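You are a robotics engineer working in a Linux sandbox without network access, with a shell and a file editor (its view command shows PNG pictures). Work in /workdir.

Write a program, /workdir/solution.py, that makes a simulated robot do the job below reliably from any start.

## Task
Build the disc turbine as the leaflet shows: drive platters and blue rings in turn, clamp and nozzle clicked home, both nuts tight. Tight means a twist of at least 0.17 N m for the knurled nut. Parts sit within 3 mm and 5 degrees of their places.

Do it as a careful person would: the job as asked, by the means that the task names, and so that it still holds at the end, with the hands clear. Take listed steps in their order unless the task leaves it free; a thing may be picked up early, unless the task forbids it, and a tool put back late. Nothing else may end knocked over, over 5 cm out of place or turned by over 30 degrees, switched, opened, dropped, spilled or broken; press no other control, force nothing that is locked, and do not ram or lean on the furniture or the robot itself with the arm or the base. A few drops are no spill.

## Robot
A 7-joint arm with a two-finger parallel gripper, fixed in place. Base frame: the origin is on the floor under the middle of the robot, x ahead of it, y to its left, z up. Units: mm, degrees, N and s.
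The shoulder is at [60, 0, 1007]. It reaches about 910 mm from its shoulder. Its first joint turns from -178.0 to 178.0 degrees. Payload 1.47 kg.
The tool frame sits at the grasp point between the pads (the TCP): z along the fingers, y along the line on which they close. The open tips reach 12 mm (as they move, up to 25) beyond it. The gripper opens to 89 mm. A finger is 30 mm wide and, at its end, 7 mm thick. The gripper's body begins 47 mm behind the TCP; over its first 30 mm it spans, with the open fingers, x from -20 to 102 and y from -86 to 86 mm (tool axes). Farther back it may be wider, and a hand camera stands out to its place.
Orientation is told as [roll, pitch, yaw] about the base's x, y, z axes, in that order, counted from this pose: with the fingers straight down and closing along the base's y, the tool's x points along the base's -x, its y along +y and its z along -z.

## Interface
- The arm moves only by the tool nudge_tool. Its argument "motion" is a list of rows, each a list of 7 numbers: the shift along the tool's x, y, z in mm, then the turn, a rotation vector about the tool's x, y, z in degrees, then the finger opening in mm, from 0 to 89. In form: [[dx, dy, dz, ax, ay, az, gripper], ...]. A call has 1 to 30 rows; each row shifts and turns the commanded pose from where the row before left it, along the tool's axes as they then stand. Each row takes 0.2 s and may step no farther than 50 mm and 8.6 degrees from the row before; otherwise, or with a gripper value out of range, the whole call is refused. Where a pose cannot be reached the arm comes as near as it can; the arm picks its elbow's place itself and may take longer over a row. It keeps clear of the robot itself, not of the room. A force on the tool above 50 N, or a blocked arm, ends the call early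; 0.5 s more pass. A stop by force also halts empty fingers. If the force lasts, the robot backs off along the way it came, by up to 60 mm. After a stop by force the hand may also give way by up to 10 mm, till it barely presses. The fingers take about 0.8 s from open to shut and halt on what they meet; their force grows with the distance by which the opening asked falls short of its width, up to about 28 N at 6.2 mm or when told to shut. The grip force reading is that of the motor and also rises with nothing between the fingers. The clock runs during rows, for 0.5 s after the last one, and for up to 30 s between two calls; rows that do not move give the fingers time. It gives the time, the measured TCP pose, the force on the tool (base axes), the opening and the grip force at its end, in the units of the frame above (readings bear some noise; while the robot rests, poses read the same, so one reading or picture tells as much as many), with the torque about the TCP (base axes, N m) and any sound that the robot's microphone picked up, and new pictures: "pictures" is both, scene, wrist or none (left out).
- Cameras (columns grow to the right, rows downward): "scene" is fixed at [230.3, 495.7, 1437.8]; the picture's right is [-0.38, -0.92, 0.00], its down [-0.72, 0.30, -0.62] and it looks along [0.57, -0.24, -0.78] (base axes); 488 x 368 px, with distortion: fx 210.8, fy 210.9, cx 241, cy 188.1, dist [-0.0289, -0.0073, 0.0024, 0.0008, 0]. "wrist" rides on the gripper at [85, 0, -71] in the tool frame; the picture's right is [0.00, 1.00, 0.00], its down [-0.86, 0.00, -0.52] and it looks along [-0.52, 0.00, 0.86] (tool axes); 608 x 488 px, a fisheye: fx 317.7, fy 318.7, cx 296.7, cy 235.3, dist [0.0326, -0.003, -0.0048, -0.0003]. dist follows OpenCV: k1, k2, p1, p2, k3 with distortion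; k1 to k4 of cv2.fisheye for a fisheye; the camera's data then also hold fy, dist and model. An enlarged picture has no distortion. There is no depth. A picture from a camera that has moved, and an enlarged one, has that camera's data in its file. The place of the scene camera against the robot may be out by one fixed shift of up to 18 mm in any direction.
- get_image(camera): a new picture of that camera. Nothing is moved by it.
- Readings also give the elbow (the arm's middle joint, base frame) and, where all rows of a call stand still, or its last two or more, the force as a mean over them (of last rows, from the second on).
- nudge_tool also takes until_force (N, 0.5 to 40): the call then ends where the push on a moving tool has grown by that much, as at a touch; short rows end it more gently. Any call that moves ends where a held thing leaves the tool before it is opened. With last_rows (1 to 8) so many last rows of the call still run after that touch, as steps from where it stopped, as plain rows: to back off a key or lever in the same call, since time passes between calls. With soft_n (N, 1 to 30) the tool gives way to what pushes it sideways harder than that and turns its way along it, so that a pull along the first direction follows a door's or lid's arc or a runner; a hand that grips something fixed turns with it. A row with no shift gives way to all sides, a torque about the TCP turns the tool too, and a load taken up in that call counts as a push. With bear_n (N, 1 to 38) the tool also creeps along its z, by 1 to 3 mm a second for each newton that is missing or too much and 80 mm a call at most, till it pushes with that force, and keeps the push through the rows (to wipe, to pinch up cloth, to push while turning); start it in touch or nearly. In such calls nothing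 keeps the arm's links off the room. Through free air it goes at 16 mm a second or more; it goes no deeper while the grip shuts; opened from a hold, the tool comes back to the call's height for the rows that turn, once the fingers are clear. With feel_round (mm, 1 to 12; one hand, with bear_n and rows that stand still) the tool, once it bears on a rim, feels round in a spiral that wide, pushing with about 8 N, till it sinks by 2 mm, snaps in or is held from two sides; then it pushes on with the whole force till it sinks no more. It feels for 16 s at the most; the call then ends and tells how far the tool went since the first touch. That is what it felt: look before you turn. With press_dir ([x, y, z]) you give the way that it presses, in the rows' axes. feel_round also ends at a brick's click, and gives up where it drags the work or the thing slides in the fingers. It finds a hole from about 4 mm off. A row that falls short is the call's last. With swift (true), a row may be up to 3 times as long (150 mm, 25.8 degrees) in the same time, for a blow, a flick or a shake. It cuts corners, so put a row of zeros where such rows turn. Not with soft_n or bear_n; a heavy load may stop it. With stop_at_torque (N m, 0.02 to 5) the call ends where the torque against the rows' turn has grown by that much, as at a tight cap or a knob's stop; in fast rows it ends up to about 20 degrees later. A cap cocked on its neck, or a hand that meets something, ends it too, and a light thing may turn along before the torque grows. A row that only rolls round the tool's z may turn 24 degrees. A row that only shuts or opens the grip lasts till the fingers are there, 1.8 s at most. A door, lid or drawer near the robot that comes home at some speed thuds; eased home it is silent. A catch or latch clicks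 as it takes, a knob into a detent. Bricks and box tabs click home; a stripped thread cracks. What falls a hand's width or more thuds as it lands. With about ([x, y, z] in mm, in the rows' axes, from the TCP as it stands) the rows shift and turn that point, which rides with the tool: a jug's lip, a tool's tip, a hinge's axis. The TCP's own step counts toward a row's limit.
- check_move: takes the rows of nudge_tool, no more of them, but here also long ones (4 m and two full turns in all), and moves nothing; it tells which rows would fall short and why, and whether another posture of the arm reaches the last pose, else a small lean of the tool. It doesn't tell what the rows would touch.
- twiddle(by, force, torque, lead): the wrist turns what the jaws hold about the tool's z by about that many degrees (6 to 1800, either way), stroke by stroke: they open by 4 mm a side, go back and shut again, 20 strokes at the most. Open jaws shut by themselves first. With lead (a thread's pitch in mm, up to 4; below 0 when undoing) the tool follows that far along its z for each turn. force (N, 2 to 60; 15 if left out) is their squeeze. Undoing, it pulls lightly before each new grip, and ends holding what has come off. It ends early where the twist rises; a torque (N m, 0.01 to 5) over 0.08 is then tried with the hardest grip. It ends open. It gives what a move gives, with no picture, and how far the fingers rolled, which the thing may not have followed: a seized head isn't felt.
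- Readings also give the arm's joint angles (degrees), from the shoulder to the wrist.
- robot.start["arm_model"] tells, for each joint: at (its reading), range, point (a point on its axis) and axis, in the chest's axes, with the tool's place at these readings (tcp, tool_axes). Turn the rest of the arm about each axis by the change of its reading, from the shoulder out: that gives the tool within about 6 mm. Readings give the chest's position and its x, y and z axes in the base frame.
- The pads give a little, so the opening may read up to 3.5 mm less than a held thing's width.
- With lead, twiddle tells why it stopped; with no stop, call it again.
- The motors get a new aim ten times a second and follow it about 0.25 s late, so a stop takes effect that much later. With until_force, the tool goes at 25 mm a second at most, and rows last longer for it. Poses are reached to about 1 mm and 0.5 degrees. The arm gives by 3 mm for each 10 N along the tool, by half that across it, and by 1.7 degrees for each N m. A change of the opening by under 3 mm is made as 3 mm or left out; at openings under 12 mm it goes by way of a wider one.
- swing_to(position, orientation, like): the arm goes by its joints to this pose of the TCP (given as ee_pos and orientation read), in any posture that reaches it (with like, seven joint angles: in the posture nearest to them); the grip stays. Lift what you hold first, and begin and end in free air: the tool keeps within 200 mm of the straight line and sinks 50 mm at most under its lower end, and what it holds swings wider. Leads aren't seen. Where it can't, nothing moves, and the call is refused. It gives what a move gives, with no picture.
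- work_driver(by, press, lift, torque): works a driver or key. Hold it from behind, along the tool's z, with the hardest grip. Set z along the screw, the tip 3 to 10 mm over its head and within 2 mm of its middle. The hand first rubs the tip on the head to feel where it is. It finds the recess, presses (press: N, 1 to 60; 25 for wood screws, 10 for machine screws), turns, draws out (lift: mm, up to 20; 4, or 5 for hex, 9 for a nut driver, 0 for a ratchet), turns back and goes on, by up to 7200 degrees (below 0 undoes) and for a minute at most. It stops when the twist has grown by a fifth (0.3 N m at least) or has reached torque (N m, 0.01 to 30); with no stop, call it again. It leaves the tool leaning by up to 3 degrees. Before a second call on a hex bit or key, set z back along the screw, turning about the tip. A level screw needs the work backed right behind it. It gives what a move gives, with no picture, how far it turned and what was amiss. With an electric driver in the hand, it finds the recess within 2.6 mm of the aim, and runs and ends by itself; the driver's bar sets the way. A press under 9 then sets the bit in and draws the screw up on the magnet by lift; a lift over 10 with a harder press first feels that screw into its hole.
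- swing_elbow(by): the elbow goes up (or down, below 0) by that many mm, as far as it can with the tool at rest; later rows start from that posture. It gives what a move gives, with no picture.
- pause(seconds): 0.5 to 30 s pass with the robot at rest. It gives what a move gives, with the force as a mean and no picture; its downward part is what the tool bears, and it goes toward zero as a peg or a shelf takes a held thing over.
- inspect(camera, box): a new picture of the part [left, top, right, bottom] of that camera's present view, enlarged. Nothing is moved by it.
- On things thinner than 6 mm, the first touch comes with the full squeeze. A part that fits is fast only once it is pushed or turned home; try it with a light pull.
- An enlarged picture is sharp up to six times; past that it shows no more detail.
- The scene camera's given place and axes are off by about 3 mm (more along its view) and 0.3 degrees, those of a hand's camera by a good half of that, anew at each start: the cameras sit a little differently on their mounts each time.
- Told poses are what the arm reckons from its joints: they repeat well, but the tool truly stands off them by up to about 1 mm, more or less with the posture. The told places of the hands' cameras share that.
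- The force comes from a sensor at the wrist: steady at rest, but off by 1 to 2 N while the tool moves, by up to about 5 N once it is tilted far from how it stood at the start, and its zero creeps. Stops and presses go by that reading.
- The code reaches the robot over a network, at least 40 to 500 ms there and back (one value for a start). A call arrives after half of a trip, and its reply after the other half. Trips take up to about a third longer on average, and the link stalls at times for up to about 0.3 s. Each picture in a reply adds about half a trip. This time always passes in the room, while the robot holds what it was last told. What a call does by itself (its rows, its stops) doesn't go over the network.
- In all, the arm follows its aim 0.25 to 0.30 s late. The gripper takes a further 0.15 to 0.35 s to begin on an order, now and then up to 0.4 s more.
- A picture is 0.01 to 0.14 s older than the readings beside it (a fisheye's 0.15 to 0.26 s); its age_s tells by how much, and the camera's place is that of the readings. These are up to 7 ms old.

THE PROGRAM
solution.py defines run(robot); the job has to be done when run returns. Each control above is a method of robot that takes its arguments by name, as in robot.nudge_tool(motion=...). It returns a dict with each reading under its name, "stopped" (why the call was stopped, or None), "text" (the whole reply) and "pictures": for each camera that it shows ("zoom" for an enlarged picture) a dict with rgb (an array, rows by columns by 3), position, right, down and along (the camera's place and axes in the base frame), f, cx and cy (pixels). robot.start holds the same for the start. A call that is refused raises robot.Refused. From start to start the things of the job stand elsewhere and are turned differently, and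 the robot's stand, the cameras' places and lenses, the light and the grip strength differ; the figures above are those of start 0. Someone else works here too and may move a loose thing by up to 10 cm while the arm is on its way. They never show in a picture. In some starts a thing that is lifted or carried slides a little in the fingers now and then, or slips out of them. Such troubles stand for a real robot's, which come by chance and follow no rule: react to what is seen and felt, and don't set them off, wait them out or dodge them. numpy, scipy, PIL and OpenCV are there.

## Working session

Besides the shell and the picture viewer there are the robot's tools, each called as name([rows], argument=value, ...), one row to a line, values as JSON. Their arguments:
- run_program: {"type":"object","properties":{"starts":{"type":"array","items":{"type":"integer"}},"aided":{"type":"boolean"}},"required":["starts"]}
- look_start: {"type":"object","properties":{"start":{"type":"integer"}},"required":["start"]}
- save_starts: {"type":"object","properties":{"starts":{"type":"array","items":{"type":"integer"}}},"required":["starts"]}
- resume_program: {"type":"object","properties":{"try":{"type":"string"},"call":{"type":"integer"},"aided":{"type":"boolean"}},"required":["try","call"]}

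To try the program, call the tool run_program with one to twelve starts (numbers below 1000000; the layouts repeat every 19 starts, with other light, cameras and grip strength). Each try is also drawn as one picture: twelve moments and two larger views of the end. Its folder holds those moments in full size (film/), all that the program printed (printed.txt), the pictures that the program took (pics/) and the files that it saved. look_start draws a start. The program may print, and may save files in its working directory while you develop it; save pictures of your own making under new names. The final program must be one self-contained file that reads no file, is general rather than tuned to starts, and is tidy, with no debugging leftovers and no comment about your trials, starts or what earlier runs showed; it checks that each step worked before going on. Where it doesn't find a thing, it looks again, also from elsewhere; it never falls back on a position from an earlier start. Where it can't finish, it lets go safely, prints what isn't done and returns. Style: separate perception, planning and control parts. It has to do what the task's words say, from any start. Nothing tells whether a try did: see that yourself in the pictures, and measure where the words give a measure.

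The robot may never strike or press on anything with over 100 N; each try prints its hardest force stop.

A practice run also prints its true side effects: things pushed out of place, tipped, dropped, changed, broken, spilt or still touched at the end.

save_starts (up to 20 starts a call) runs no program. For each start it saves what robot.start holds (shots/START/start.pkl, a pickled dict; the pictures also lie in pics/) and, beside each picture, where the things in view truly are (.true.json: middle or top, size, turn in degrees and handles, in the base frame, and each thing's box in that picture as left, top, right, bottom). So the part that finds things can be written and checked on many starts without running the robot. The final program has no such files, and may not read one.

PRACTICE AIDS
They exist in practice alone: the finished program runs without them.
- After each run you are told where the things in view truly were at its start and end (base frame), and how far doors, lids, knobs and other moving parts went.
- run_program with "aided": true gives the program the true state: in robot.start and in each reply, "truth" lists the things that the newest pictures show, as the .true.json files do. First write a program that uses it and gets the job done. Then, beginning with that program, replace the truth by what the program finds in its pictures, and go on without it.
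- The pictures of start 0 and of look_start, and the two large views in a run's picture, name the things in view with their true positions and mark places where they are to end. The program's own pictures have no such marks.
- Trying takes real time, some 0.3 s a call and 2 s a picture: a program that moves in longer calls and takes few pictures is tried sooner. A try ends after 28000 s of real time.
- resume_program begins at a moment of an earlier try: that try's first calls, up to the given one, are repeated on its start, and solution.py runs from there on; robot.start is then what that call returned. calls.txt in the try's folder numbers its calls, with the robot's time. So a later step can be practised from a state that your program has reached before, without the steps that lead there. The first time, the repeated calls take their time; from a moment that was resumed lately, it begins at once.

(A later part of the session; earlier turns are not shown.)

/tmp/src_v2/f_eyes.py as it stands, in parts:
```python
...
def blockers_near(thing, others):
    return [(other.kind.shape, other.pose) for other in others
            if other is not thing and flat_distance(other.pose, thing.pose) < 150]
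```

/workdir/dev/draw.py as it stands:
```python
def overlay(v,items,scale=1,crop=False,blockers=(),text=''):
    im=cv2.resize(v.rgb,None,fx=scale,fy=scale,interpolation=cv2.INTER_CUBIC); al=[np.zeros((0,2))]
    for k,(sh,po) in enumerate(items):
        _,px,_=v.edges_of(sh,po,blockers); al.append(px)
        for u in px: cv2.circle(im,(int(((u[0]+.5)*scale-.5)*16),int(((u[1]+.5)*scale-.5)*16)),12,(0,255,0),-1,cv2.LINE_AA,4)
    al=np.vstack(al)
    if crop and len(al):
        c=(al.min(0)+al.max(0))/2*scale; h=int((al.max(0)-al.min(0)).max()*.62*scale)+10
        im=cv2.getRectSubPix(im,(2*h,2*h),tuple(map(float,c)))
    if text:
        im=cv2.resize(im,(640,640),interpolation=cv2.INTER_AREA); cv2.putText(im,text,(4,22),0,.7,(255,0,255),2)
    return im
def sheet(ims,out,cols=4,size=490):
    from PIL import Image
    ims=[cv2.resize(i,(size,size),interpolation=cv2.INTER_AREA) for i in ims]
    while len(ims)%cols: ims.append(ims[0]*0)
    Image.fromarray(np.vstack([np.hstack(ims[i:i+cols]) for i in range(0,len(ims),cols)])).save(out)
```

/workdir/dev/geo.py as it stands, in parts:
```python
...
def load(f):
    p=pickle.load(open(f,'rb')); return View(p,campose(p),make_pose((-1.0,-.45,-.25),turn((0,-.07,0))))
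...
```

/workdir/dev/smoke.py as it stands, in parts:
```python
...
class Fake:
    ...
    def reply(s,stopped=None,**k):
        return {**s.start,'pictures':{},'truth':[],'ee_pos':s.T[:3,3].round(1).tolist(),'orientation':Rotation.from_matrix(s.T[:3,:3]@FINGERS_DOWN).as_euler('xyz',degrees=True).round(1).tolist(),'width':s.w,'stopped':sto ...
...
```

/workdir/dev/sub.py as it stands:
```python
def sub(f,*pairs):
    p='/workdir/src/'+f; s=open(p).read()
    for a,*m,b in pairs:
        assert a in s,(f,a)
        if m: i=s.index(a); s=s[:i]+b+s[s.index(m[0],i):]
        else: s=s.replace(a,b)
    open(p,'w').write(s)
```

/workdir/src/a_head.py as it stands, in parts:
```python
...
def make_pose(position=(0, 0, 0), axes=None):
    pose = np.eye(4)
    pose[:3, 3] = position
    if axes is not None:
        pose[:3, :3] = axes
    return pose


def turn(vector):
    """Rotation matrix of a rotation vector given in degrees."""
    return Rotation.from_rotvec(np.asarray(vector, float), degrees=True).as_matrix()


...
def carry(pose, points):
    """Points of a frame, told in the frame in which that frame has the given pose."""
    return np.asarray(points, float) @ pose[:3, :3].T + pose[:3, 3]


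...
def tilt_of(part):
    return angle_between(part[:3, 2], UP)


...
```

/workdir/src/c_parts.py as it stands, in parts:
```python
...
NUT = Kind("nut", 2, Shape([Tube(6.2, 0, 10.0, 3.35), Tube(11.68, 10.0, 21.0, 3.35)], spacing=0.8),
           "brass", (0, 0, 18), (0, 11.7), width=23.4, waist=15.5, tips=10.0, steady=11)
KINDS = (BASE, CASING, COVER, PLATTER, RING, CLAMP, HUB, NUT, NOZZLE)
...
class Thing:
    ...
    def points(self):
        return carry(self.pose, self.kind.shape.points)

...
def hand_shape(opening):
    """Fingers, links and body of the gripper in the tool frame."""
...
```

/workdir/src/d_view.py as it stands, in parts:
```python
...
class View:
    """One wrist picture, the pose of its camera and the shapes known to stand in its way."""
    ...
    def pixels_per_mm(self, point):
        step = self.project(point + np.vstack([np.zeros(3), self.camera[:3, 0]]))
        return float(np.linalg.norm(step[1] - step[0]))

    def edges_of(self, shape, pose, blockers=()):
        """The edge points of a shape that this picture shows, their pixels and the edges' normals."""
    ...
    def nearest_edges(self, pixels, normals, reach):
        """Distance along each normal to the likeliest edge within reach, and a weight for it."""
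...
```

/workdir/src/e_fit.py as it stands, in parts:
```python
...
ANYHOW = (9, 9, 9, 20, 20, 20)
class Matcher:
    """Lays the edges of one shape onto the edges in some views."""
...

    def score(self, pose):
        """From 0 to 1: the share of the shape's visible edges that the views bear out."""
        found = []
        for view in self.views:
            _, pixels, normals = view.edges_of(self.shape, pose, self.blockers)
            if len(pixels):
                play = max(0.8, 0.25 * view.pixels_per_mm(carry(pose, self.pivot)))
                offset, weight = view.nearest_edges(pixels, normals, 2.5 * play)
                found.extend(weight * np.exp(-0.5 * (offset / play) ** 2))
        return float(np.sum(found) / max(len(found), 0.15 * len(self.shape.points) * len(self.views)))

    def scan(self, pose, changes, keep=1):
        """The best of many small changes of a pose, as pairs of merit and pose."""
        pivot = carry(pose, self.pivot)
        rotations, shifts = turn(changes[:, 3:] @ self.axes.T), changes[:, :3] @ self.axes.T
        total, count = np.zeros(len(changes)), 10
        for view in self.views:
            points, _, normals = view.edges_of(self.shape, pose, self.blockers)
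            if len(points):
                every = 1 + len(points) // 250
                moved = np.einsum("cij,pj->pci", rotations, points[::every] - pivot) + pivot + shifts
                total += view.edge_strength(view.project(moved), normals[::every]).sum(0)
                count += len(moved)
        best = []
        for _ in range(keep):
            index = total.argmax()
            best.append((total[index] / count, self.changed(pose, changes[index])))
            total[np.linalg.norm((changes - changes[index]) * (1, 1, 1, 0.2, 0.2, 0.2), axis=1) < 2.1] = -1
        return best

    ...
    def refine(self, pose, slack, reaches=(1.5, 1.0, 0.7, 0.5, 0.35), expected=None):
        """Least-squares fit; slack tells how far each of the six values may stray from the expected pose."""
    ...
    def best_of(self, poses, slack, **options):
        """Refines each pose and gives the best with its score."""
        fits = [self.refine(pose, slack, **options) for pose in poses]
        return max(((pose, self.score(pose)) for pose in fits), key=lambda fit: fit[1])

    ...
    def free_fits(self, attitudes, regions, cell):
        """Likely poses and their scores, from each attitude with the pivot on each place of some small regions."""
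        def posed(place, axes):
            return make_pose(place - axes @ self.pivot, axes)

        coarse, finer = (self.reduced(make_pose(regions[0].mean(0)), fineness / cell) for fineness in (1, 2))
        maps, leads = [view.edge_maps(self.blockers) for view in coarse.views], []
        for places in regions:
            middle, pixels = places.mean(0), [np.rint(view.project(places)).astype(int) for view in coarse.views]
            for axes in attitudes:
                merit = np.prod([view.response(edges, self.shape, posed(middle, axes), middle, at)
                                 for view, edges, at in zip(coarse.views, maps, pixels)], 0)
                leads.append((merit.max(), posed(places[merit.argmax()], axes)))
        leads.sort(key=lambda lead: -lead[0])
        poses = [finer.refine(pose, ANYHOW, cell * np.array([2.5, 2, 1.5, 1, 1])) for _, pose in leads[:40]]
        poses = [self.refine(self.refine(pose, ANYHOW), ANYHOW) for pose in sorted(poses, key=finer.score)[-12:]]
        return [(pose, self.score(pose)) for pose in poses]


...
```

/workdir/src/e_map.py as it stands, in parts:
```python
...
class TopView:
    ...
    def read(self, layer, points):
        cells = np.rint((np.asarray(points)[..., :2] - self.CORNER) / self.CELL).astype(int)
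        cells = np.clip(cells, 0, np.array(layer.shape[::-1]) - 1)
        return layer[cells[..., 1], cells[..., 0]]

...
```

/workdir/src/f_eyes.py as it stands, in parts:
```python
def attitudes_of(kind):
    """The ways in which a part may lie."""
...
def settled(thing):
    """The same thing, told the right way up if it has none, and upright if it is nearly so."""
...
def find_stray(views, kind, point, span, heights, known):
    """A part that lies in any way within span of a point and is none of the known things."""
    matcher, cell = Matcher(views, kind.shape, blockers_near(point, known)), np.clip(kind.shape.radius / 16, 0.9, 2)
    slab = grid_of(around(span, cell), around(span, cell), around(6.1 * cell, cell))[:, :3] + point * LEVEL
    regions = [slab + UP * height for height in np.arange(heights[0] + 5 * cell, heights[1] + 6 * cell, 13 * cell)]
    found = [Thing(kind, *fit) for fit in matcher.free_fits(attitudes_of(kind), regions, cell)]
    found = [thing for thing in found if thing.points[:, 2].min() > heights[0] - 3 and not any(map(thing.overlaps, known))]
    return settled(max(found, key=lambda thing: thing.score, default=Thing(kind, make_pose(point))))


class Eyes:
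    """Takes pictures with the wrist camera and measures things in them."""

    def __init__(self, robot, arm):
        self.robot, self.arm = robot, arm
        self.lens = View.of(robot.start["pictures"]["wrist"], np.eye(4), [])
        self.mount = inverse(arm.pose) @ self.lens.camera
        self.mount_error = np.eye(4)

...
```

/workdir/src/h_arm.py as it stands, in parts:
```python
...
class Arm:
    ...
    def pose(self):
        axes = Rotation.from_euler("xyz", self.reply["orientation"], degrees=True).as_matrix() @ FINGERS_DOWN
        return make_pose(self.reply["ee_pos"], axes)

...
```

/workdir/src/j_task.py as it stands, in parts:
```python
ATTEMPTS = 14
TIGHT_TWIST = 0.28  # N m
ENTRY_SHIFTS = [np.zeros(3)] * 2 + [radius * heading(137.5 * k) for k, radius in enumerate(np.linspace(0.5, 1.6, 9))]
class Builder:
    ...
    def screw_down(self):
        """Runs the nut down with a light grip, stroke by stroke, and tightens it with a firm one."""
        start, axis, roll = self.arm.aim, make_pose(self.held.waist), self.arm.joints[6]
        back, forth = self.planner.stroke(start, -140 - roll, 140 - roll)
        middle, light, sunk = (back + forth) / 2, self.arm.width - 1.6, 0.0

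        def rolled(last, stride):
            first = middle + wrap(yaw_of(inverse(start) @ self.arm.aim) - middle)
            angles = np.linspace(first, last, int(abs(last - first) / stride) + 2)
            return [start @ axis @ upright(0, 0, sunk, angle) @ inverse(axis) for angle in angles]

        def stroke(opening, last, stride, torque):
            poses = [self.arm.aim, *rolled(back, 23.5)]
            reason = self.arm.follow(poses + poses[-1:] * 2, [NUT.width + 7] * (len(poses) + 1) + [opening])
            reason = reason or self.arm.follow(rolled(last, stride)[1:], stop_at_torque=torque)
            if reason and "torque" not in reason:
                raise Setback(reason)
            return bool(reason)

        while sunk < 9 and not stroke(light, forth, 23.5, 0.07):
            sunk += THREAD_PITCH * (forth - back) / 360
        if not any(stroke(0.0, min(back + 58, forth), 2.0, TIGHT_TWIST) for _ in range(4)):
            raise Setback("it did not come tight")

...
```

```bash
cd /workdir; for d in runs/01[4-7]_start*; do echo -n "$d gmax "; grep -o ' g=[0-9.]*' $d/printed.txt | cut -d= -f2 | sort -n | tail -1 | tr '\n' ' '; grep -B1 "'stop_at_torque': 0.28" $d/printed.txt | grep -v '^--' | head -12| sed -E "s/.*T=\[[^,]*, [^,]*, ([^]]*)\].*stopped in row ([0-9]+).*/\1@\2;/; s/.*stop_at_torque.*T=\[[^,]*, [^,]*, ([^]]*)\].*/\1@no;/; s/.*T=\[[^,]*, [^,]*, ([^]]*)\].*/(\1)/" | tr '\n' ' '; echo; done | cut -c6-; grep -h -i "nut" runs/017_start114/*.txt | grep -v "^#\|fit \|truth\|==" | head; ls runs/017_start114
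```

```text
014_start40 gmax 28.5 (0.02) -0.03@15; (0.0) -0.06@27; 
014_start41 gmax 28.2 (0.0) -0.07@23; (0.01) -0.08@30; 
014_start42 gmax 28.5 (-0.02) 0.0@20; (0.01) -0.07@15; 
014_start51 gmax 24.8 
015_start43 gmax 27.7 
015_start44 gmax 28.6 
015_start45 gmax 28.2 
015_start46 gmax 28.6 
015_start47 gmax 0.1 
015_start48 gmax 28.6 
016_start114 gmax 0.2 
016_start115 gmax 0.2 
016_start119 gmax 0.2 
016_start120 gmax 0.2 
016_start121 gmax 0.2 
016_start122 gmax 0.1 
016_start123 gmax 0.2 
016_start43 gmax 0.1 
016_start45 gmax 0.1 
016_start46 gmax 0.2 
016_start47 gmax 0.2 
016_start49 gmax 0.2 
017_start114 gmax 28.5 (0.02) -0.06@17; (0.02) -0.09@15; 
017_start115 gmax 28.3 
017_start119 gmax 28.5 (0.02) -0.03@28; (0.0) -0.05@27; 
017_start120 gmax 28.6 (0.02) -0.01@23; (-0.02) -0.05@23; 
017_start121 gmax 28.5 (-0.01) -0.12@29; (0.01) -0.01@19; 
017_start122 gmax 28.3 
017_start123 gmax 25.4 (-0.01) 0.12@no; (0.03) 0.14@no; (0.0) 0.17@no; (0.0) -0.07@11; (-0.06) 0.01@no; (-0.02) -0.05@21; 
017_start43 gmax 28.4 
017_start45 gmax 28.9 
017_start46 gmax 28.3 
017_start47 gmax 28.7 
017_start49 gmax 28.6 (0.02) 0.24@no; (-0.02) -0.08@13; (0.04) 0.13@no; (-0.03) -0.01@3; (-0.12) -0.04@5; (-0.02) -0.02@7; 
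   stock bas[422, 278]0.70 cas[556, 5]0.40 cov[693, 191]0.72 pla[327, 523]0.82 pla[269, 459]0.77 pla[211, 396]0.74 pla[365, 429]0.72 pla[308, 366]0.69 rin[510, 132]0.68 rin[550, 174]0.63 rin[471, 89]0.63 rin[589, 217]0.57 cla[160, 325]0.75 hub[302, 236]0.53 nut[514, 345]0.67 nut[415, 158]0.64 noz[612, 316]0.41
nut 2: stopped in row 10: the held thing left the tool; the commanded pose is now the measured one
nut 2: stopped in row 9: the held thing left the tool; the commanded pose is now the measured one
calls.txt
film
film.png
fits0.jpg
fits1.jpg
fits2.jpg
fits3.jpg
fits4.jpg
fits5.jpg
log.pkl
pics
printed.txt
solution.py
strays.pkl
```

```bash
cd /workdir; python3 - <<'E'
exec(open('/workdir/dev/sub.py').read())
sub('f_eyes.py',("0.9, 2)","0.6, 2)"))
E
cat > /tmp/t1.py <<'E'
exec(open('/workdir/dev/lib.py').read())
K={k.name:k for k in KINDS}; ims=[]
for d,n in (('017_start45',20),('017_start45',27),('017_start45',28),('017_start43',18),('017_start47',22),('017_start47',19)):
    s=pickle.load(open(f'/workdir/runs/{d}/strays.pkl','rb'))[n]; k=NUT
    V=[View(cv2.imdecode(rgb,1),f,c,None,cam,[(hand_shape(89),tool)]) for rgb,f,c,cam,tool in s['views']]
    known=[Thing(K[a],b,c) for a,b,c in s['known']]
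    r=find_stray(V,k,s['point'],s['span'],s['heights'],known)
    m=Matcher(V,k.shape,blockers_near(s['point'],known))
    p,sc=m.best_of([r.pose@make_pose((0,0,31),turn((180,0,0)))],ANYHOW)
    print(d,n,round(r.score,2),round(sc,2),carry(p,m.pivot),tilt_of(p))
    if d.endswith('45'): ims+=[overlay(v,[(k.shape,p)],2,True,m.blockers,f'{sc:.2f}') for v in V]
sheet(ims,'/tmp/a.png',6,250)
E
python3 /tmp/t1.py
```

```text
017_start45 20 0.45 0.44 [466.05 319.92 821.1 ] 129.47061868504233
017_start45 27 0.4 0.35 [511.47 324.09 815.7 ] 178.72499018355663
017_start45 28 0.51 0.42 [511.55 324.31 816.2 ] 179.11086959852466
017_start43 18 0.59 0.43 [423.21 347.17 759.24] 111.91009182642786
017_start47 22 0.63 0.35 [513.56 375.77 760.21] 179.5530925052136
017_start47 19 0.53 0.44 [313.13 234.65 751.16] 89.90260783418975
```

View /tmp/a.png

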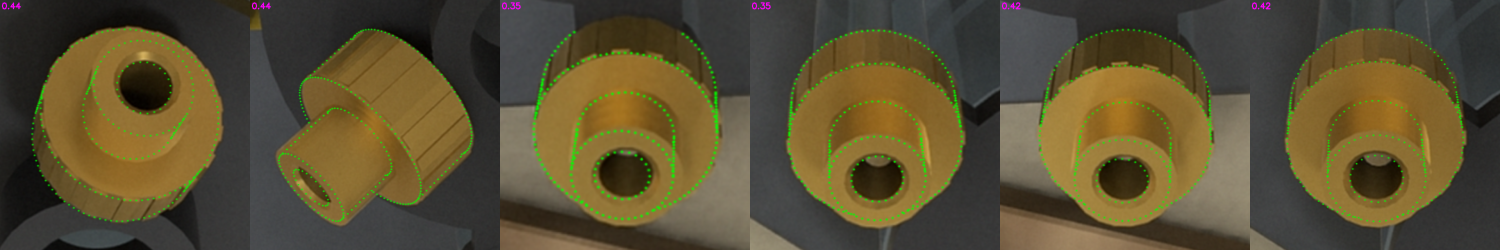

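```bash
cd /workdir; sed -i 's/    print(d,n,round(r.score,2).*/    cnt=lambda p:sum(len(v.edges_of(k.shape,p,m.blockers)[0]) for v in V); print(d,n,round(r.score,2),cnt(r.pose),round(sc,2),cnt(p))/' /tmp/t1.py; python3 /tmp/t1.py; cat src/g_plan.py
```

```text
017_start45 20 0.45 407 0.44 572
017_start45 27 0.4 384 0.35 550
017_start45 28 0.51 389 0.42 569
017_start43 18 0.59 431 0.43 511
017_start47 22 0.63 390 0.35 588
017_start47 19 0.53 504 0.44 483
# ======================================================================================
# Planning
# ======================================================================================

TRAVEL_HEIGHT = BENCH_HEIGHT + 140  # of the TCP; any held part then passes over the studs
LEANS = np.arange(-30, 61, 5)
AWKWARD = 45.0  # cost from which a pose of the hand is too close to something, or to a limit of the arm


@dataclass(frozen=True)
class Step:
    """One part of the leaflet; its seat is told in the frame of the part that takes it."""
    name: str
    kind: Kind
    onto: Kind
    seat: tuple
    entry: float            # height of the part's underside at which it meets its pin or socket
    fastening: str = ""
    landing: float = 0.0    # how far short of its seat it rests until it is fastened

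    @property
    def depth(self):
        return self.entry - self.seat[2]


def assembly_steps():
    steps, stack = [Step("hub", HUB, BASE, (0, 0, COLLAR_TOP), SPINDLE_TOP)], FLANGE_TOP
    for layer in range(PLATTER.count + RING.count):
        kind = RING if layer % 2 else PLATTER
        steps.append(Step(f"{kind.name} {layer // 2 + 1}", kind, HUB, (0, 0, stack), HUB_SHOULDER))
        stack += kind.shape.height + 0.05
    rim = PLATE_TOP + CASING_TOP
    return steps + [
        Step("clamp", CLAMP, HUB, (0, 0, stack + 0.5), HUB_TOP - 3.4, "press", 2.0),
        Step("casing", CASING, BASE, (0, 0, PLATE_TOP), STUD_TOP),
        Step("nozzle", NOZZLE, CASING, (0, INLET_Y, INLET_TOP - SPIGOT_LENGTH - 0.5), INLET_TOP, "plug", 5.0),
        Step("cover", COVER, BASE, (0, 0, rim), STUD_TOP),
        Step("nut 1", NUT, BASE, (-STUD_X, 0, rim + COVER_THICKNESS), STUD_TOP, "thread", 6.0),
        Step("nut 2", NUT, BASE, (STUD_X, 0, rim + COVER_THICKNESS), STUD_TOP, "thread", 6.0)]


class Layout:
    """What stands where."""

    def __init__(self):
        self.bench, self.bench_map, self.base = BENCH_HEIGHT, None, None
        self.loose, self.fitted = [], []  # fitted parts are told in the frame of the turbine's base
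        self.homes = np.zeros((0, 3))     # where the parts stood at first
        self.holders = []                 # points on the boards that hold the platters and the rings

    def things(self):
        fitted = [Thing(thing.kind, self.base.pose @ thing.pose, 1.0) for thing in self.fitted]
        return [self.base, *fitted, *self.loose]

    def obstacles(self):
        return cKDTree(np.vstack(self.holders + [carry(thing.pose, thing.kind.shape.skin) for thing in self.things()]))

    def seat_of(self, step):
        frame = next((thing.pose for thing in self.fitted if thing.kind is step.onto), np.eye(4))
        return self.base.pose @ upright(*frame[:3, 3], yaw_of(frame)) @ make_pose(step.seat)

    def add_fitted(self, thing):
        self.fitted.append(Thing(thing.kind, inverse(self.base.pose) @ thing.pose))

    def floor_under(self, thing):
        """Height of what a part lies on; the pegs on which platters and rings wait leave room below them."""
        lowest = thing.points[:, 2].min()
        return self.bench if thing.kind.rest and abs(lowest - self.bench - thing.kind.rest) < 1.8 else lowest


def hand_axes(yaw, lean=0.0):
    """Fingers down, leaning about the line on which they close; a positive lean lifts the camera."""
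    return turn((0, 0, yaw)) @ FINGERS_DOWN @ turn((0, lean, 0))


def hand_yaw(tool):
    return float(np.degrees(np.arctan2(-tool[0, 1], tool[1, 1])))


def slant_of(hold):
    """The lean of the hand at which a part with this pose in the tool frame is upright."""
    return float(np.degrees(np.arctan2(hold[0, 2], -hold[2, 2])))


def over(tool):
    return raised(tool, TRAVEL_HEIGHT - tool[2, 3])


def eased(count):
    """Shares of a way at which its steps end, for a gentle start and stop."""
    speed = np.minimum(np.minimum(np.arange(1, count + 1), np.arange(count, 0, -1)), 3)
    return np.cumsum(speed) / speed.sum()


def straight(start, goal, stride, gentle=False):
    """Poses on a straight line, up to its end."""
    gap = inverse(start) @ goal
    count = int(max(np.linalg.norm(gap[:3, 3]) / stride, np.linalg.norm(turn_vector(gap[:3, :3])) / 8.0)) + 1
    shares = eased(count + 2) if gentle else np.arange(1, count + 1) / count
    return [between(start, goal, share) for share in shares]


class Workspace:
    """Where the hand can go. Its side is its turn from having the camera towards the shoulder."""

    def __init__(self, start):
        points, axes = (np.array(start["arm_model"][key], float) for key in ("point", "axis"))
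        self.shoulder = np.array(start["chest position"]) + points[1] @ np.array(start["chest axes"])
        self.upper_arm, self.forearm = np.linalg.norm(points[[3, 5]] - points[[1, 3]], axis=1)
        self.crank = np.radians(angle_between(points[5] - points[3], axes[4]))
        hand = np.array(start["arm_model"]["tcp"]) - points[5]
        self.hand_length, self.wrist_offset = hand @ axes[6], np.linalg.norm(np.cross(hand, axes[6]))

    def polar(self, pose):
        x, y = pose[:2, 3] - self.shoulder[:2]
        return float(np.degrees(np.arctan2(y, x))), float(np.hypot(x, y))

    def side_of(self, tool):
        return (self.polar(tool)[0] - hand_yaw(tool)) % 360

    def pose_at(self, azimuth, radius, height, side, lean=0.0):
        position = self.shoulder * LEVEL + radius * heading(azimuth) + UP * height
        return make_pose(position, hand_axes(azimuth - side, lean))

    def posture(self, tool):
        """By how many mm the arm, elbow up, could stretch further, and the angles of its three wrist joints."""
        fingers, forearm = tool[:3, 2], heading(self.polar(tool)[0]) - 0.5 * UP
        for _ in range(3):
            offset = self.wrist_offset * unit(forearm - fingers * (forearm @ fingers))
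            wrist = tool[:3, 3] - self.hand_length * fingers - offset - self.shoulder
            distance, outwards = np.linalg.norm(wrist), unit(wrist * LEVEL)
            cosine = (self.forearm ** 2 + distance ** 2 - self.upper_arm ** 2) / (2 * self.forearm * distance)
            pitch = np.arcsin(wrist[2] / distance) - np.arccos(min(cosine, 1)) - self.crank
            forearm = np.cos(pitch) * outwards + np.sin(pitch) * UP
        hinge = np.cross(forearm, fingers)
        return (self.upper_arm + self.forearm - distance, angle_about(forearm, np.cross(UP, outwards), hinge),
                angle_between(forearm, fingers), angle_about(fingers, hinge, -tool[:3, 1]))

    def arc(self, start, goal, stride):
        """Poses on an arc round the shoulder, on which the wrist does not run into its end stop."""
        def values(tool):
            lean = turn_vector(hand_axes(hand_yaw(tool)).T @ tool[:3, :3])
            return np.array([*self.polar(tool), tool[2, 3], self.side_of(tool), *lean])

        first, last = values(start), values(goal)
        change = last - first
        length = np.linalg.norm([np.radians(change[0]) * max(first[1], last[1]), *change[1:3]])
        angle = abs(change[0] - change[3]) + np.linalg.norm(change[4:])
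        shares = eased(int(max(length / stride, angle / 8.0)) + 3)
        return [self.pose_at(*row[:4]) @ make_pose(axes=turn(row[4:])) for row in first + np.outer(shares, change)]

    def route(self, start, goal, stride):
        """The way to a pose; a hand that leans far is set upright for it."""
        def righted(tool):
            azimuth, radius = self.polar(tool)
            return self.pose_at(azimuth, min(radius, 640), tool[2, 3], np.clip(self.side_of(tool), 30, 330))

        turning = np.linalg.norm(turn_vector(start[:3, :3].T @ goal[:3, :3])) > 30 or flat_distance(start, goal) > 60
        stops = [start, *(righted(tool) for tool in (start, goal) if turning and lean_of(tool) > 22), goal]
        return [pose for a, b in zip(stops, stops[1:]) for pose in self.arc(a, b, stride)]


def mirrored(x, y, z):
    """A grid of points on both sides of the hand."""
    half = grid_of(x, y, z)[:, :3]
    return np.vstack([half, half * (1, -1, 1)])


@lru_cache(maxsize=None)
def hand_outline(opening):
    """Points on the outside of the fingers, and on the gripper, its camera and the wrist, in the tool frame."""
    tip = tip_reach(opening)
    fingers = mirrored(around(15, 5), opening / 2 + np.array([0, 4.5, 9]), tip - np.arange(5, 49, 6))
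    links = mirrored(around(18, 6), opening / 2 + np.arange(0, 43, 6), [tip - 52, tip - 65])
    body = mirrored(np.arange(-20, 21, 8), np.arange(0, 50, 8), [-47])
    camera = mirrored(np.arange(24, 105, 8), np.arange(0, 25, 8), [-48, -75])
    wrist = mirrored([-42, 42], [0, 15, 30], np.arange(-240, -70, 20))
    return fingers, np.vstack([links, body, camera, wrist])


def opening_for(kind):
    return min(kind.width + 12, WIDEST_OPENING)


@dataclass
class Grasp:
    tool: np.ndarray   # where the hand takes the part
    opening: float     # with which it gets there
    cost: float


def resemblance(tool, other):
    """From 0 to 1: how alike two poses of the hand are, whichever way round its fingers stand."""
    return np.abs(np.diag(tool[:3, :3].T @ other[:3, :3])).prod() ** 8 * (flat_distance(tool, other) < 25)


class Planner:
    """Chooses how the hand stands when it looks at a part, takes it, fits it or puts it down."""
    PAD = grid_of(around(14, 1), 0, np.arange(0.5, 20, 0.25))[:, :3]  # across a finger, and back from its tip

    def __init__(self, space, layout):
        self.space, self.layout = space, layout
        self.failed = []  # poses in which the hand has tried in vain to take the present part

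    def rating(self, opening):
        """A function that tells how awkward a pose of the hand is among the things as they now stand."""
        tree, bench_map = self.layout.obstacles(), self.layout.bench_map

        def crowding(tool):
            fingers, body = (carry(tool, points) for points in hand_outline(round(opening)))
            gaps = np.array([tree.query(points, distance_upper_bound=20)[0].min() - margin
                             for points, margin in ((np.vstack([fingers, fingers + 25 * UP]), 0), (body, 4))])
            heights, overhang = body[:, 2] - self.layout.bench, bench_map.overhang(body)
            return (np.sum(100 * ramp(gaps, 4, 0) + 4 * ramp(gaps, 14, 4))
                    + 100 * ramp(heights.min(), 12, 4) + 25 * (bench_map.clutter(body) * ramp(heights, 52, 30)).max()
                    + 100 * ramp(overhang - np.maximum(0.5 * heights - 20, 0), 0, 20).max() + 0.1 * overhang.max())

        def strain(tool):
            spare, twist, bend, roll = np.array([self.space.posture(pose) for pose in (tool, over(tool))]).T
            play, near = 180 - np.abs(roll).max(), self.space.polar(tool)[1] < 400
            wound = abs(roll[0] + 180 - self.space.side_of(tool)) > 120
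            return (100 * ramp(spare.min(), 8, -10) + 6 * ramp(spare.min(), 20, 8)
                    + 100 * (ramp(play, 29, 10) + wound) + ((play - (90 if near else 60)) / 70) ** 2
                    + lean_of(tool) * (0.25 + 2 * ramp(bend.min(), 25, 12) + 2 * ramp(np.abs(twist).max(), 95, 120)))

        return lambda tool: crowding(tool) + strain(tool)

    def viewpoints(self, point):
        """Two poses from which the camera sees a point from different sides."""
        (azimuth, radius), cost = self.space.polar(make_pose(point)), self.rating(WIDEST_OPENING)
        return [min((self.space.pose_at(azimuth, reach, TRAVEL_HEIGHT + 20, side) for reach in range(280, 661, 20)),
                    key=lambda tool: cost(tool) + 0.1 * abs(self.space.polar(tool)[1] - radius))
                for side in (65, 295)]

    def closing_lines(self, thing):
        """Directions, square to a part's axis and nearly level, in which the fingers may close on it."""
        axis = thing.pose[:3, 2]
        if thing.kind.grip_yaws and (thing.kind is not NOZZLE or tilt_of(thing.pose) < 30):
            return [thing.pose[:3, :3] @ heading(yaw + 90) for yaw in thing.kind.grip_yaws]
        level = unit(np.cross(axis + 1e-6 * heading(self.space.polar(thing.pose)[0]), UP))
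        lines = [turn(axis * angle) @ level for angle in np.arange(0, 360, 7.5)]
        return [line for line in lines if abs(line[2]) < 0.3]

    def bite(self, thing, axes, lowest, edge):
        """The pose in which the pads cover a part's waist best, and by what area; edge +-1 takes it with their side."""
        kind, axis = thing.kind, thing.pose[:3, 2]
        corners = np.stack([(self.PAD * (-1, 0, 1) + (x, 0, 0)) @ axes.T for x in (-16, 16)])
        allowed = thing.waist[2] + corners[..., 2] - abs(axes[2, 1]) * (kind.width / 2 + 7) >= lowest
        allowed &= edge * self.PAD[:, 0] >= 10 * abs(edge)
        if axes[:, 2] @ axis < -0.2:
            allowed &= corners @ axis >= (kind.tips - kind.waist if tilt_of(thing.pose) < 55 else -17)
        area = (16 - np.abs(self.PAD[:, 0])) * self.PAD[:, 2] * allowed.all(0)
        across, _, back = self.PAD[area.argmax()]
        return make_pose(thing.waist - axes @ (across, 0, tip_reach(kind.width) - back), axes), area.max()

    def grasps(self, thing, floor):
        """Ways to take a part, the best first. A thin part that lies flat is pinched with the fingers' corners."""
        top, wide, tree = thing.points[:, 2].max(), opening_for(thing.kind), self.layout.obstacles()
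        shut_tips = mirrored(around(15, 3), thing.kind.width / 2 + np.array([4.5, 8]), tip_reach(thing.kind.width) - 1.5)

        def options(opening, leans, edges):
            rating, fingers = self.rating(opening), hand_outline(round(opening))[0]
            for line, lean, edge in product(self.closing_lines(thing), leans, edges):
                down = unit(line * line[2] - UP)
                axes = np.column_stack([np.cross(line, down), line, down]) @ turn((0, lean, 0))
                tool, area = self.bite(thing, axes, min(floor + 0.7, top - 3.5), edge)
                slant = slant_of(inverse(tool) @ thing.pose)
                left_over = abs(slant - np.clip(slant, LEANS[0], LEANS[-1]))
                access = (rating(tool) + 5 * self.layout.bench_map.clutter(carry(tool, fingers)).mean()
                          + 60 * ramp(tree.query(carry(tool, shut_tips))[0].min(), 2.4, 1.2)
                          + (wide - opening) * (0.5 + 8 * abs(line[2])))
                risk = (60 / (area + 0.1) + 60 * (top - floor < 3) * ramp(abs(lean), 25, 10)
                        + 40 * sum(resemblance(tool, other) for other in self.failed))
                righting = 0.3 * abs(slant) + left_over + 30 * ramp(left_over, 0, thing.kind.steady)
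                yield Grasp(tool, opening, access + risk + righting)

        found = list(options(wide, [0], [0]))
        if tilt_of(thing.pose) > 3 or min(grasp.cost for grasp in found) > 14:
            found += options(wide, LEANS[LEANS != 0], [0])
        if min(grasp.cost for grasp in found) > AWKWARD or self.failed:
            found += options(thing.kind.width + 6, LEANS, (-1, 0, 1))
        return sorted(found, key=lambda grasp: grasp.cost)

    def give(self, kind, tool):
        """Under a push the arm gives outwards; this is the cost of pads that do not face that way."""
        return 6 * np.cos(np.radians(self.space.side_of(tool))) ** 2 if kind is NOZZLE else 0.0

    def fitting(self, kind, hold, seat, side, cost=None):
        """The best of the turns that a held part may have on its seat, as a pose, and its cost."""
        cost = cost or self.rating(opening_for(kind))

        def total(yaw):
            tool = seat @ upright(0, 0, 0, yaw) @ inverse(hold)
            extra = self.give(kind, tool) + 20 * bool(kind.period and yaw % min(kind.period, 180))
            if kind is CASING:  # its inlet has to stay within easy reach
                extra += 10 * ramp(self.space.polar(tool @ hold @ upright(0, INLET_Y, 0))[1], 620, 700)
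            return cost(tool) + abs(self.space.side_of(tool) - side) / 100 + extra

        least, yaw = min((total(yaw), yaw) for yaw in range(0, 360, 180 if kind.large else 10))
        return upright(0, 0, 0, yaw), least

    def best_grasp(self, thing, seat, side):
        """The grasp that suits both the place where a part lies and its seat."""
        cost = self.rating(opening_for(thing.kind))

        def total(grasp):
            grasp_side = self.space.side_of(grasp.tool)
            hold = inverse(grasp.tool) @ thing.pose
            hidden = 2 * abs(hold[0, 0]) if thing.kind is COVER else 1.5 * hold[0, 1] if thing.kind is CASING else 0
            return (grasp.cost + hidden + abs(grasp_side - side) / 100
                    + min(self.fitting(thing.kind, hold, seat, grasp_side, cost)[1], 2 * AWKWARD))

        return min(self.grasps(thing, self.layout.floor_under(thing))[:24], key=total)

    def dragging(self, thing):
        """The pose in which shut fingers bear on a hemmed-in part, and the shift that takes it into the open."""
        tree, cost, skin = self.layout.obstacles(), self.rating(0), carry(thing.pose, thing.kind.shape.skin)

        def room(shift):
            gaps = [min(tree.query(skin + share * shift + 3 * UP)[0].min() / share, 25) for share in (0.2, 0.5, 1)]
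            return sum(gaps) - 40 * self.layout.bench_map.clutter(skin + 1.5 * shift).mean()

        way, options = max((40 * heading(angle) for angle in range(0, 360, 15)), key=room), []
        for point, side in product([skin.mean(0), *skin[::1 + len(skin) // 30]], range(30, 331, 15)):
            tool = self.space.pose_at(*self.space.polar(make_pose(point)), tip_reach(0), side)
            under = skin[(np.abs(carry(inverse(tool), skin)[:, :2]) < (14, 6)).all(1)]
            if len(under):
                options.append(raised(tool, under[:, 2].max()))
        return min(options, key=lambda tool: cost(tool) + cost(shifted(tool, way / 2))
                   + flat_distance(tool, make_pose(skin.mean(0) + way / 8))), way

    def resting_place(self, kind, hold, start):
        """The pose of the hand that puts a held part on bare bench, as nearly upright as can be."""
        homes, cost = self.layout.homes, self.rating(opening_for(kind))
        spots = np.vstack([(share * homes[:, None] + (1 - share) * homes).reshape(-1, 3) for share in (0.1, 0.3, 0.45)])
        radius = np.linalg.norm((spots - self.space.shoulder)[:, :2], axis=1)
        gaps = [np.linalg.norm((spots - thing.waist)[:, :2], axis=1) - thing.kind.shape.radius
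                for thing in self.layout.things()]
        merit = np.min([self.layout.bench_map.elbow_room(spots), *gaps], 0) - 0.2 * np.abs(radius - 500)
        options = []
        for spot in spots[np.argsort(-merit)[:30:3]]:
            for side in range(30, 331, 15):
                lean = np.clip(slant_of(hold), LEANS[0], LEANS[-1])
                tool = self.space.pose_at(*self.space.polar(make_pose(spot)), 0, side, lean)
                tips = [(x, 0, tip_reach(kind.width)) for x in (-15, 15)]
                lowest = carry(tool, np.vstack([tips, carry(hold, kind.shape.points)]))[:, 2].min()
                options.append(raised(tool, self.layout.bench - lowest))
        return min(options, key=lambda tool: cost(tool) + flat_distance(tool, start) / 200)

    def pressing(self, point, opening, side):
        """The upright pose of the hand in which its finger tips rest on a point."""
        cost, place = self.rating(opening), self.space.polar(make_pose(point))
        tools = [self.space.pose_at(*place, point[2] + tip_reach(opening), other) for other in range(30, 331, 15)]
        return min(tools, key=lambda tool: cost(tool) + abs(self.space.side_of(tool) - side) / 100)

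    def stroke(self, tool, back, forth):
        """The longest run of turns about the hand's axis, within the limits, that keeps it clear."""
        cost, runs = self.rating(opening_for(NUT)), [[]]
        angles = np.arange(back, forth + 1, 5.0)
        costs = [cost(tool @ upright(0, 0, 0, angle)) for angle in angles]
        for angle, value in zip(angles, costs):
            if value < min(costs) + 15:
                runs[-1].append(angle)
            else:
                runs.append([])
        best = max(runs, key=lambda run: len(run) + 100 * any(abs(angle) <= 5 for angle in run))
        return best[0], best[-1]
```

```bash
cd /workdir; python3 - <<'E'
exec(open('/workdir/dev/sub.py').read())
sub('e_fit.py',('    def score(self, pose):','    def scan(','''    def support(self, pose):
        """From 0 to 1 for each visible edge point of the shape: how well the views bear it out."""
        found = []
        for view in self.views:
            _, pixels, normals = view.edges_of(self.shape, pose, self.blockers)
            if len(pixels):
                play = max(0.8, 0.25 * view.pixels_per_mm(carry(pose, self.pivot)))
                offset, weight = view.nearest_edges(pixels, normals, 2.5 * play)
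                found.extend(weight * np.exp(-0.5 * (offset / play) ** 2))
        return np.array(found)

    def score(self, pose):
        """From 0 to 1: the share of the shape's visible edges that the views bear out."""
        support = self.support(pose)
        return float(support.sum() / max(len(support), 0.15 * len(self.shape.points) * len(self.views)))

    def evidence(self, pose):
        """How many edge points fit beyond chance; unlike the score, it compares poses that show unlike much."""
        return float(np.sum(self.support(pose) - 0.1))

'''),
('"""Likely poses and their scores, from each attitude with the pivot on each place of some small regions."""','"""Likely poses, the best first, and their scores, from each attitude on each place of some small regions."""'),
('''        poses = [self.refine(self.refine(pose, ANYHOW), ANYHOW) for pose in sorted(poses, key=finer.score)[-12:]]
        return [(pose, self.score(pose)) for pose in poses]''','''        poses = [self.refine(self.refine(pose, ANYHOW), ANYHOW) for pose in sorted(poses, key=finer.evidence)[-14:]]
        return [(pose, self.score(pose)) for pose in sorted(poses, key=self.evidence, reverse=True)]'''),
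('leads[:40]','leads[:60]'))
sub('f_eyes.py',('    found = [Thing(kind, *fit) for fit in matcher.free','class Eyes','''    for fit in matcher.free_fits(attitudes_of(kind), regions, cell):
        thing = Thing(kind, *fit)
        if thing.points[:, 2].min() > heights[0] - 3 and not any(map(thing.overlaps, known)):
            return settled(thing)
    return Thing(kind, make_pose(point))


'''))
sub('c_parts.py',('tips=10.0, steady=11','tips=10.0, likeness=0.41, steady=11'))
sub('j_task.py',('TIGHT_TWIST = 0.28  # N m','TIGHT_TWISTS = np.linspace(0.28, 0.19, 10)  # N m; each time the fingers slip on the nut, the next one is tried'),
('self.arm.width - 1.6','self.arm.width - 2.5'),
('stop_at_torque=torque)','stop_at_torque=torque - min(self.arm.twist, 0))'),
('TIGHT_TWIST) for _ in range(4))','twist) for twist in TIGHT_TWISTS.tolist())'))
sub('h_arm.py',('''    @property
    def joints(self):''','''    @property
    def twist(self):
        """The torque that resists a clockwise turn of the upright hand."""
        return float(self.reply["ft_torque"][2])

    @property
    def joints(self):'''))
E
export OMP_NUM_THREADS=1; for i in 0 1; do nohup python3 dev/tcases.py nut,hub,platter,ring,clamp,cover,casing,nozzle - $i/2 > /tmp/c$i 2>&1 & done; cat src/e_map.py
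```

```text
def body_colour(view):
    """The colour of the gripper's white body, which fills the foot of a whole wrist picture."""
    patch = view.rgb[-len(view.rgb) // 12:].reshape(-1, 3).astype(float)
    return np.median(patch[patch[:, 1] >= np.median(patch[:, 1])], 0)


def white_of(views):
    colours = np.array([body_colour(view) for view in views])
    return np.median(colours / colours[:, 1:2], 0)


def ramp(values, zero, one):
    return np.clip((values - zero) / (one - zero), 0, 1)


def colour_layer(view, colour, white):
    """From 0 to 1 for each pixel: how well it matches the named colour."""
    red, green, blue = cv2.split(np.log(view.rgb.astype(np.float32) / white.astype(np.float32) + 4))
    if colour == "red":
        return ramp(red - green, 0.3, 0.6) * ramp(green - blue, 0.5, 0.3)
    if colour == "blue":
        return ramp(blue - red, 0.1, 0.45)
    if colour == "brass":
        return ramp(green - blue - 0.5 * (red - green), 0.17, 0.38) * ramp(red - green, 0.5, 0.35)
    if colour == "grey":
        return ramp(red - blue, 0.2, -0.02)
    shade = np.float32(np.log(body_colour(view)[1] + 4)) - green
    if colour == "shade":
        return shade
    if colour == "dark":
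        return ramp(shade, 0.1, 0.7) * ramp(np.abs(red - blue), 0.45, 0.25)
    if colour == "steel":
        return np.maximum(ramp(red - blue, 0.14, 0.02), ramp(shade, 0.1, 0.5) * ramp(red - blue, 0.4, 0.25))
    warmth = cv2.blur(red - blue, (3, 3))
    if colour == "wood":
        return ramp(warmth, 0.04, 0.14) * ramp(shade, 1.1, 0.8)
    return ramp(warmth, 0.04, 0.09) * ramp(warmth, 0.3, 0.24) * ramp(shade, 0.8, 0.5)


def alike(kind, other):
    return kind.colour == other.colour or {kind.colour, other.colour} <= {"grey", "steel", "dark"}


class TopView:
    """Colour maps of level planes, put together from whole wrist pictures."""
    CELL, COARSE = 2.0, 4
    CORNER, SIZE = np.array([-240.0, -960.0]), (1280, 1920)  # covers the reach of the arm

    def __init__(self, views, white=None):
        self.views, self.white, self.layers = views, white_of(views) if white is None else white, {}
        size = np.array(self.SIZE) / (self.CELL * self.COARSE)
        nodes = np.stack(np.meshgrid(np.arange(size[0]), np.arange(size[1])), -1)
        self.nodes = self.CORNER + self.CELL * (self.COARSE * (nodes + 0.5) - 0.5)

    def layer(self, colour, height):
        key = colour, round(height)
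        if key not in self.layers:
            points = np.dstack([self.nodes, np.full(self.nodes.shape[:2], height)])
            total = weights = 0.0
            for view in self.views:
                steepness = np.maximum(unit(view.eye - points)[..., 2] - 0.45, 0) ** 2
                maps = cv2.resize(np.dstack([view.project(points), steepness]).astype(np.float32), None,
                                  fx=self.COARSE, fy=self.COARSE)
                pixels = np.ascontiguousarray(maps[..., :2])
                weight = maps[..., 2] * cv2.remap(view.open_area, pixels, None, cv2.INTER_LINEAR)
                image = cv2.blur(colour_layer(view, colour, self.white), (3, 3))
                total = total + weight * cv2.remap(image, pixels, None, cv2.INTER_LINEAR)
                weights = weights + weight
            self.layers[key] = total / (weights + 1e-5)
        return self.layers[key]

    def read(self, layer, points):
        cells = np.rint((np.asarray(points)[..., :2] - self.CORNER) / self.CELL).astype(int)
        cells = np.clip(cells, 0, np.array(layer.shape[::-1]) - 1)
        return layer[cells[..., 1], cells[..., 0]]

    def annulus(self, inner, outer):
        """A filter that gives the mean between two radii."""
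        radius = np.hypot(*np.meshgrid(around(outer, self.CELL), around(outer, self.CELL)))
        inside = ((radius >= inner) & (radius <= outer)).astype(np.float32)
        return inside / inside.sum()

    def mean(self, layer, inner, outer):
        return cv2.filter2D(layer, -1, self.annulus(inner, outer))

    def blank(self, layer, point, radius):
        cell = np.rint((point[:2] - self.CORNER) / self.CELL).astype(int)
        cv2.circle(layer, cell.tolist(), int(radius / self.CELL), 0, -1)

    def peaks(self, merit, height, apart, least, most):
        """Yields the highest points of a map with their values."""
        for _ in range(most):
            _, best, _, cell = cv2.minMaxLoc(merit)
            if best < least:
                return
            point = np.array([*(self.CORNER + self.CELL * np.array(cell)), height])
            yield point, best
            self.blank(merit, point, apart)

    def spots(self, kind, height, most):
        """Middles of the rings or discs that stand out from their ground most like the kind's face."""
        inner, outer = kind.face_radii
        ground = self.layer(kind.ground, height)
        contrast = (2 * self.layer(kind.colour, height) - ground) / 3
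        if kind.ground == "bench":  # wider patches, such as the floor beyond the bench's edge, do not count
            contrast = cv2.morphologyEx(contrast, cv2.MORPH_TOPHAT, np.uint8(self.annulus(0, outer + 14) > 0))
        merit = self.mean(contrast, inner, outer) - self.mean(contrast, outer + 4, outer + 13)
        merit *= ramp(self.mean(ground, outer + 4, outer + 13), 0.1, 0.4)
        return self.peaks(merit, height, outer + 8, 0.2, most)

    def changes(self, kind, height, earlier, known):
        """Places that have changed since an earlier top view and now have the kind's colour."""
        colour, outer = self.layer(kind.colour, height), kind.face_radii[1]
        changed = np.maximum(ramp(np.abs(self.layer("shade", height) - earlier.layer("shade", height)), 0.1, 0.3),
                             ramp(colour - earlier.layer(kind.colour, height), 0.1, 0.5))
        evidence = changed * (0.15 + colour)
        for thing in known:
            self.blank(evidence, thing.face, thing.kind.face_radii[1] * alike(thing.kind, kind))
        return self.peaks(self.mean(evidence, 0, outer), height, outer + 15, 0.15, 4)

    def views_of(self, point, most=3):
        """The views that show a point best."""
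        def quality(view):
            pixel = view.project(point)
            if not view.shows(pixel, 12):
                return 0.0
            return view.open_area[int(pixel[1]), int(pixel[0])] / np.linalg.norm(view.eye - point)

        ranked = sorted(self.views, key=quality, reverse=True)[:most]
        return [view for view in ranked if quality(view) > 0.7 * quality(ranked[0])]


class BenchMap:
    """Where the bench is bare, and where large foreign things such as leaflets stand behind the kit."""

    def __init__(self, top, height, known, shoulder):
        self.top, self.height = top, height
        self.bare = top.layer("bench", height)
        self.clearing = cv2.distanceTransform(np.uint8(cv2.blur(self.bare, (7, 7)) > 0.55), cv2.DIST_L2, 3) * top.CELL
        foreign = cv2.morphologyEx(np.uint8(cv2.blur(self.bare, (5, 5)) < 0.8), cv2.MORPH_CLOSE, np.ones((5, 5)))
        top.blank(foreign, shoulder, 530)
        for thing in known:
            top.blank(foreign, thing.pose[:3, 3], thing.kind.shape.radius + (50 if thing.kind is PLATTER else 8))
        foreign = cv2.morphologyEx(foreign, cv2.MORPH_OPEN, np.uint8(top.annulus(0, 45) > 0))
        self.depth = cv2.distanceTransform(foreign, cv2.DIST_L2, 3) * top.CELL

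    def clutter(self, points):
        return 1.0 - self.top.read(self.bare, points)

    def elbow_room(self, points):
        """How far the bare bench stretches round each point."""
        return self.top.read(self.clearing, points)

    def overhang(self, points):
        """How far each point reaches over a large foreign thing."""
        return self.top.read(self.depth, points)


LEAST_LEAD, SURE_LEAD = 0.17, 0.3  # scores in whole pictures: worth a closer look, and beyond doubt


def occupies(thing, point):
    """Whether a point lies over the face by which a thing was spotted."""
    return np.linalg.norm((thing.face - point)[:2]) < thing.kind.face_radii[1] + 6


def blockers_near(point, things):
    return [(thing.kind.shape, thing.pose) for thing in things if np.linalg.norm(thing.pose[:2, 3] - point[:2]) < 150]


def find_things(top, kind, bench, known=()):
    """Candidates for a kind of part that stand clear of the known things, the likeliest first."""
    yaws = np.arange(0, max(kind.period, 1), 20 if kind is NOZZLE else 12)
    shifts, turns = (around(3, 1.5), around(4, 2)) if len(yaws) > 3 else (around(6, 1), 0)
    changes, found = grid_of(shifts, shifts, 0, 0, 0, turns), []
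    for point, merit in top.spots(kind, bench + kind.rest + kind.face[2], kind.count + (15 if kind.large else 35)):
        views = top.views_of(point)
        if views and not any(occupies(thing, point) for thing in known):
            guesses = [make_pose(point, turn((0, 0, yaw))) @ make_pose(np.negative(kind.face)) for yaw in yaws]
            matcher = Matcher(views, kind.shape, blockers_near(point, known), kind.face)
            pose, score = matcher.best_fit(guesses, changes, ON_BENCH, tries=2)
            pose = upright(*pose[:2, 3], bench + kind.rest, yaw_of(pose))
            found.append(Thing(kind, pose, score * min(merit / 0.6, 1.0)))
    distinct = []
    for thing in sorted(found, key=lambda thing: -thing.score):
        if not any(occupies(other, thing.face) for other in distinct):
            distinct.append(thing)
    return distinct


def likely_places(top, earlier, kind, bench, known):
    """Where to look for a missing part: at things that look like it, and where the bench has changed."""
    points = [thing.waist for thing in find_things(top, kind, bench, known)[:3] if thing.score > LEAST_LEAD]
    changes = [change for height in (5, 22, 45) for change in top.changes(kind, bench + height, earlier, known)]
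    points[1:1] = [point for point, _ in sorted(changes, key=lambda change: -change[1])]
    return [point for index, point in enumerate(points)
            if all(np.linalg.norm((point - other) * LEVEL) > 18 for other in points[:index])]
```

```bash
cd /workdir; awk 'length>120{print FILENAME":"FNR": "$0}' src/*.py; cat src/[a-y]_*.py > /tmp/all.py; python3 - <<'E'
import ast,re
s=open('/tmp/all.py').read(); t=ast.parse(s)
names=[n.name for n in ast.walk(t) if isinstance(n,(ast.FunctionDef,ast.ClassDef))]+[x.id for n in t.body if isinstance(n,ast.Assign) for g in n.targets for x in ast.walk(g) if isinstance(x,ast.Name)]
print('unused',[n for n in set(names) if len(re.findall(r'\b'+n+r'\b',s))<2])
print('no doc',[(n.name,n.end_lineno-n.lineno) for n in ast.walk(t) if isinstance(n,(ast.FunctionDef,ast.ClassDef)) and not ast.get_docstring(n) and n.end_lineno-n.lineno>=5 and n.name!='__init__'])
E
python3 -m pyflakes /tmp/all.py 2>&1 | head; cat /tmp/c0 /tmp/c1
```

```text
src/g_plan.py:259:         shut_tips = mirrored(around(15, 3), thing.kind.width / 2 + np.array([4.5, 8]), tip_reach(thing.kind.width) - 1.5)
src/h_arm.py:67:             rows = [[*step[:3, 3], *turn_vector(step[:3, :3]), opening] for step, opening in zip(steps, openings[first:])]
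src/h_arm.py:129:             home = self.space.pose_at(self.space.polar(towards)[0], 490, TRAVEL_HEIGHT + 100, np.clip(self.side, 90, 270))
src/j_task.py:226:                    key=lambda grasp: grasp.cost + 5 * lean_of(grasp.tool) + self.planner.give(step.kind, grasp.tool)).tool
src/j_task.py:246:         """Pushes in stages till a click is heard, steering against the arm's sideways give to keep the push straight."""
unused []
no doc [('make_pose', 5), ('Thing', 26), ('assembly_steps', 13), ('run', 7), ('edges', 11), ('visible_edges', 6), ('of', 5), ('shows', 5), ('unblocked', 5), ('layer', 15), ('call', 5), ('take_stock', 8), ('complete', 16), ('sight', 5), ('take', 21), ('close_on', 8), ('release', 5), ('set_down', 7), ('check', 7), ('crowding', 7), ('strain', 6), ('options', 14), ('total', 5), ('total', 5), ('stroke', 6)]
python3.13: No module named pyflakes
```

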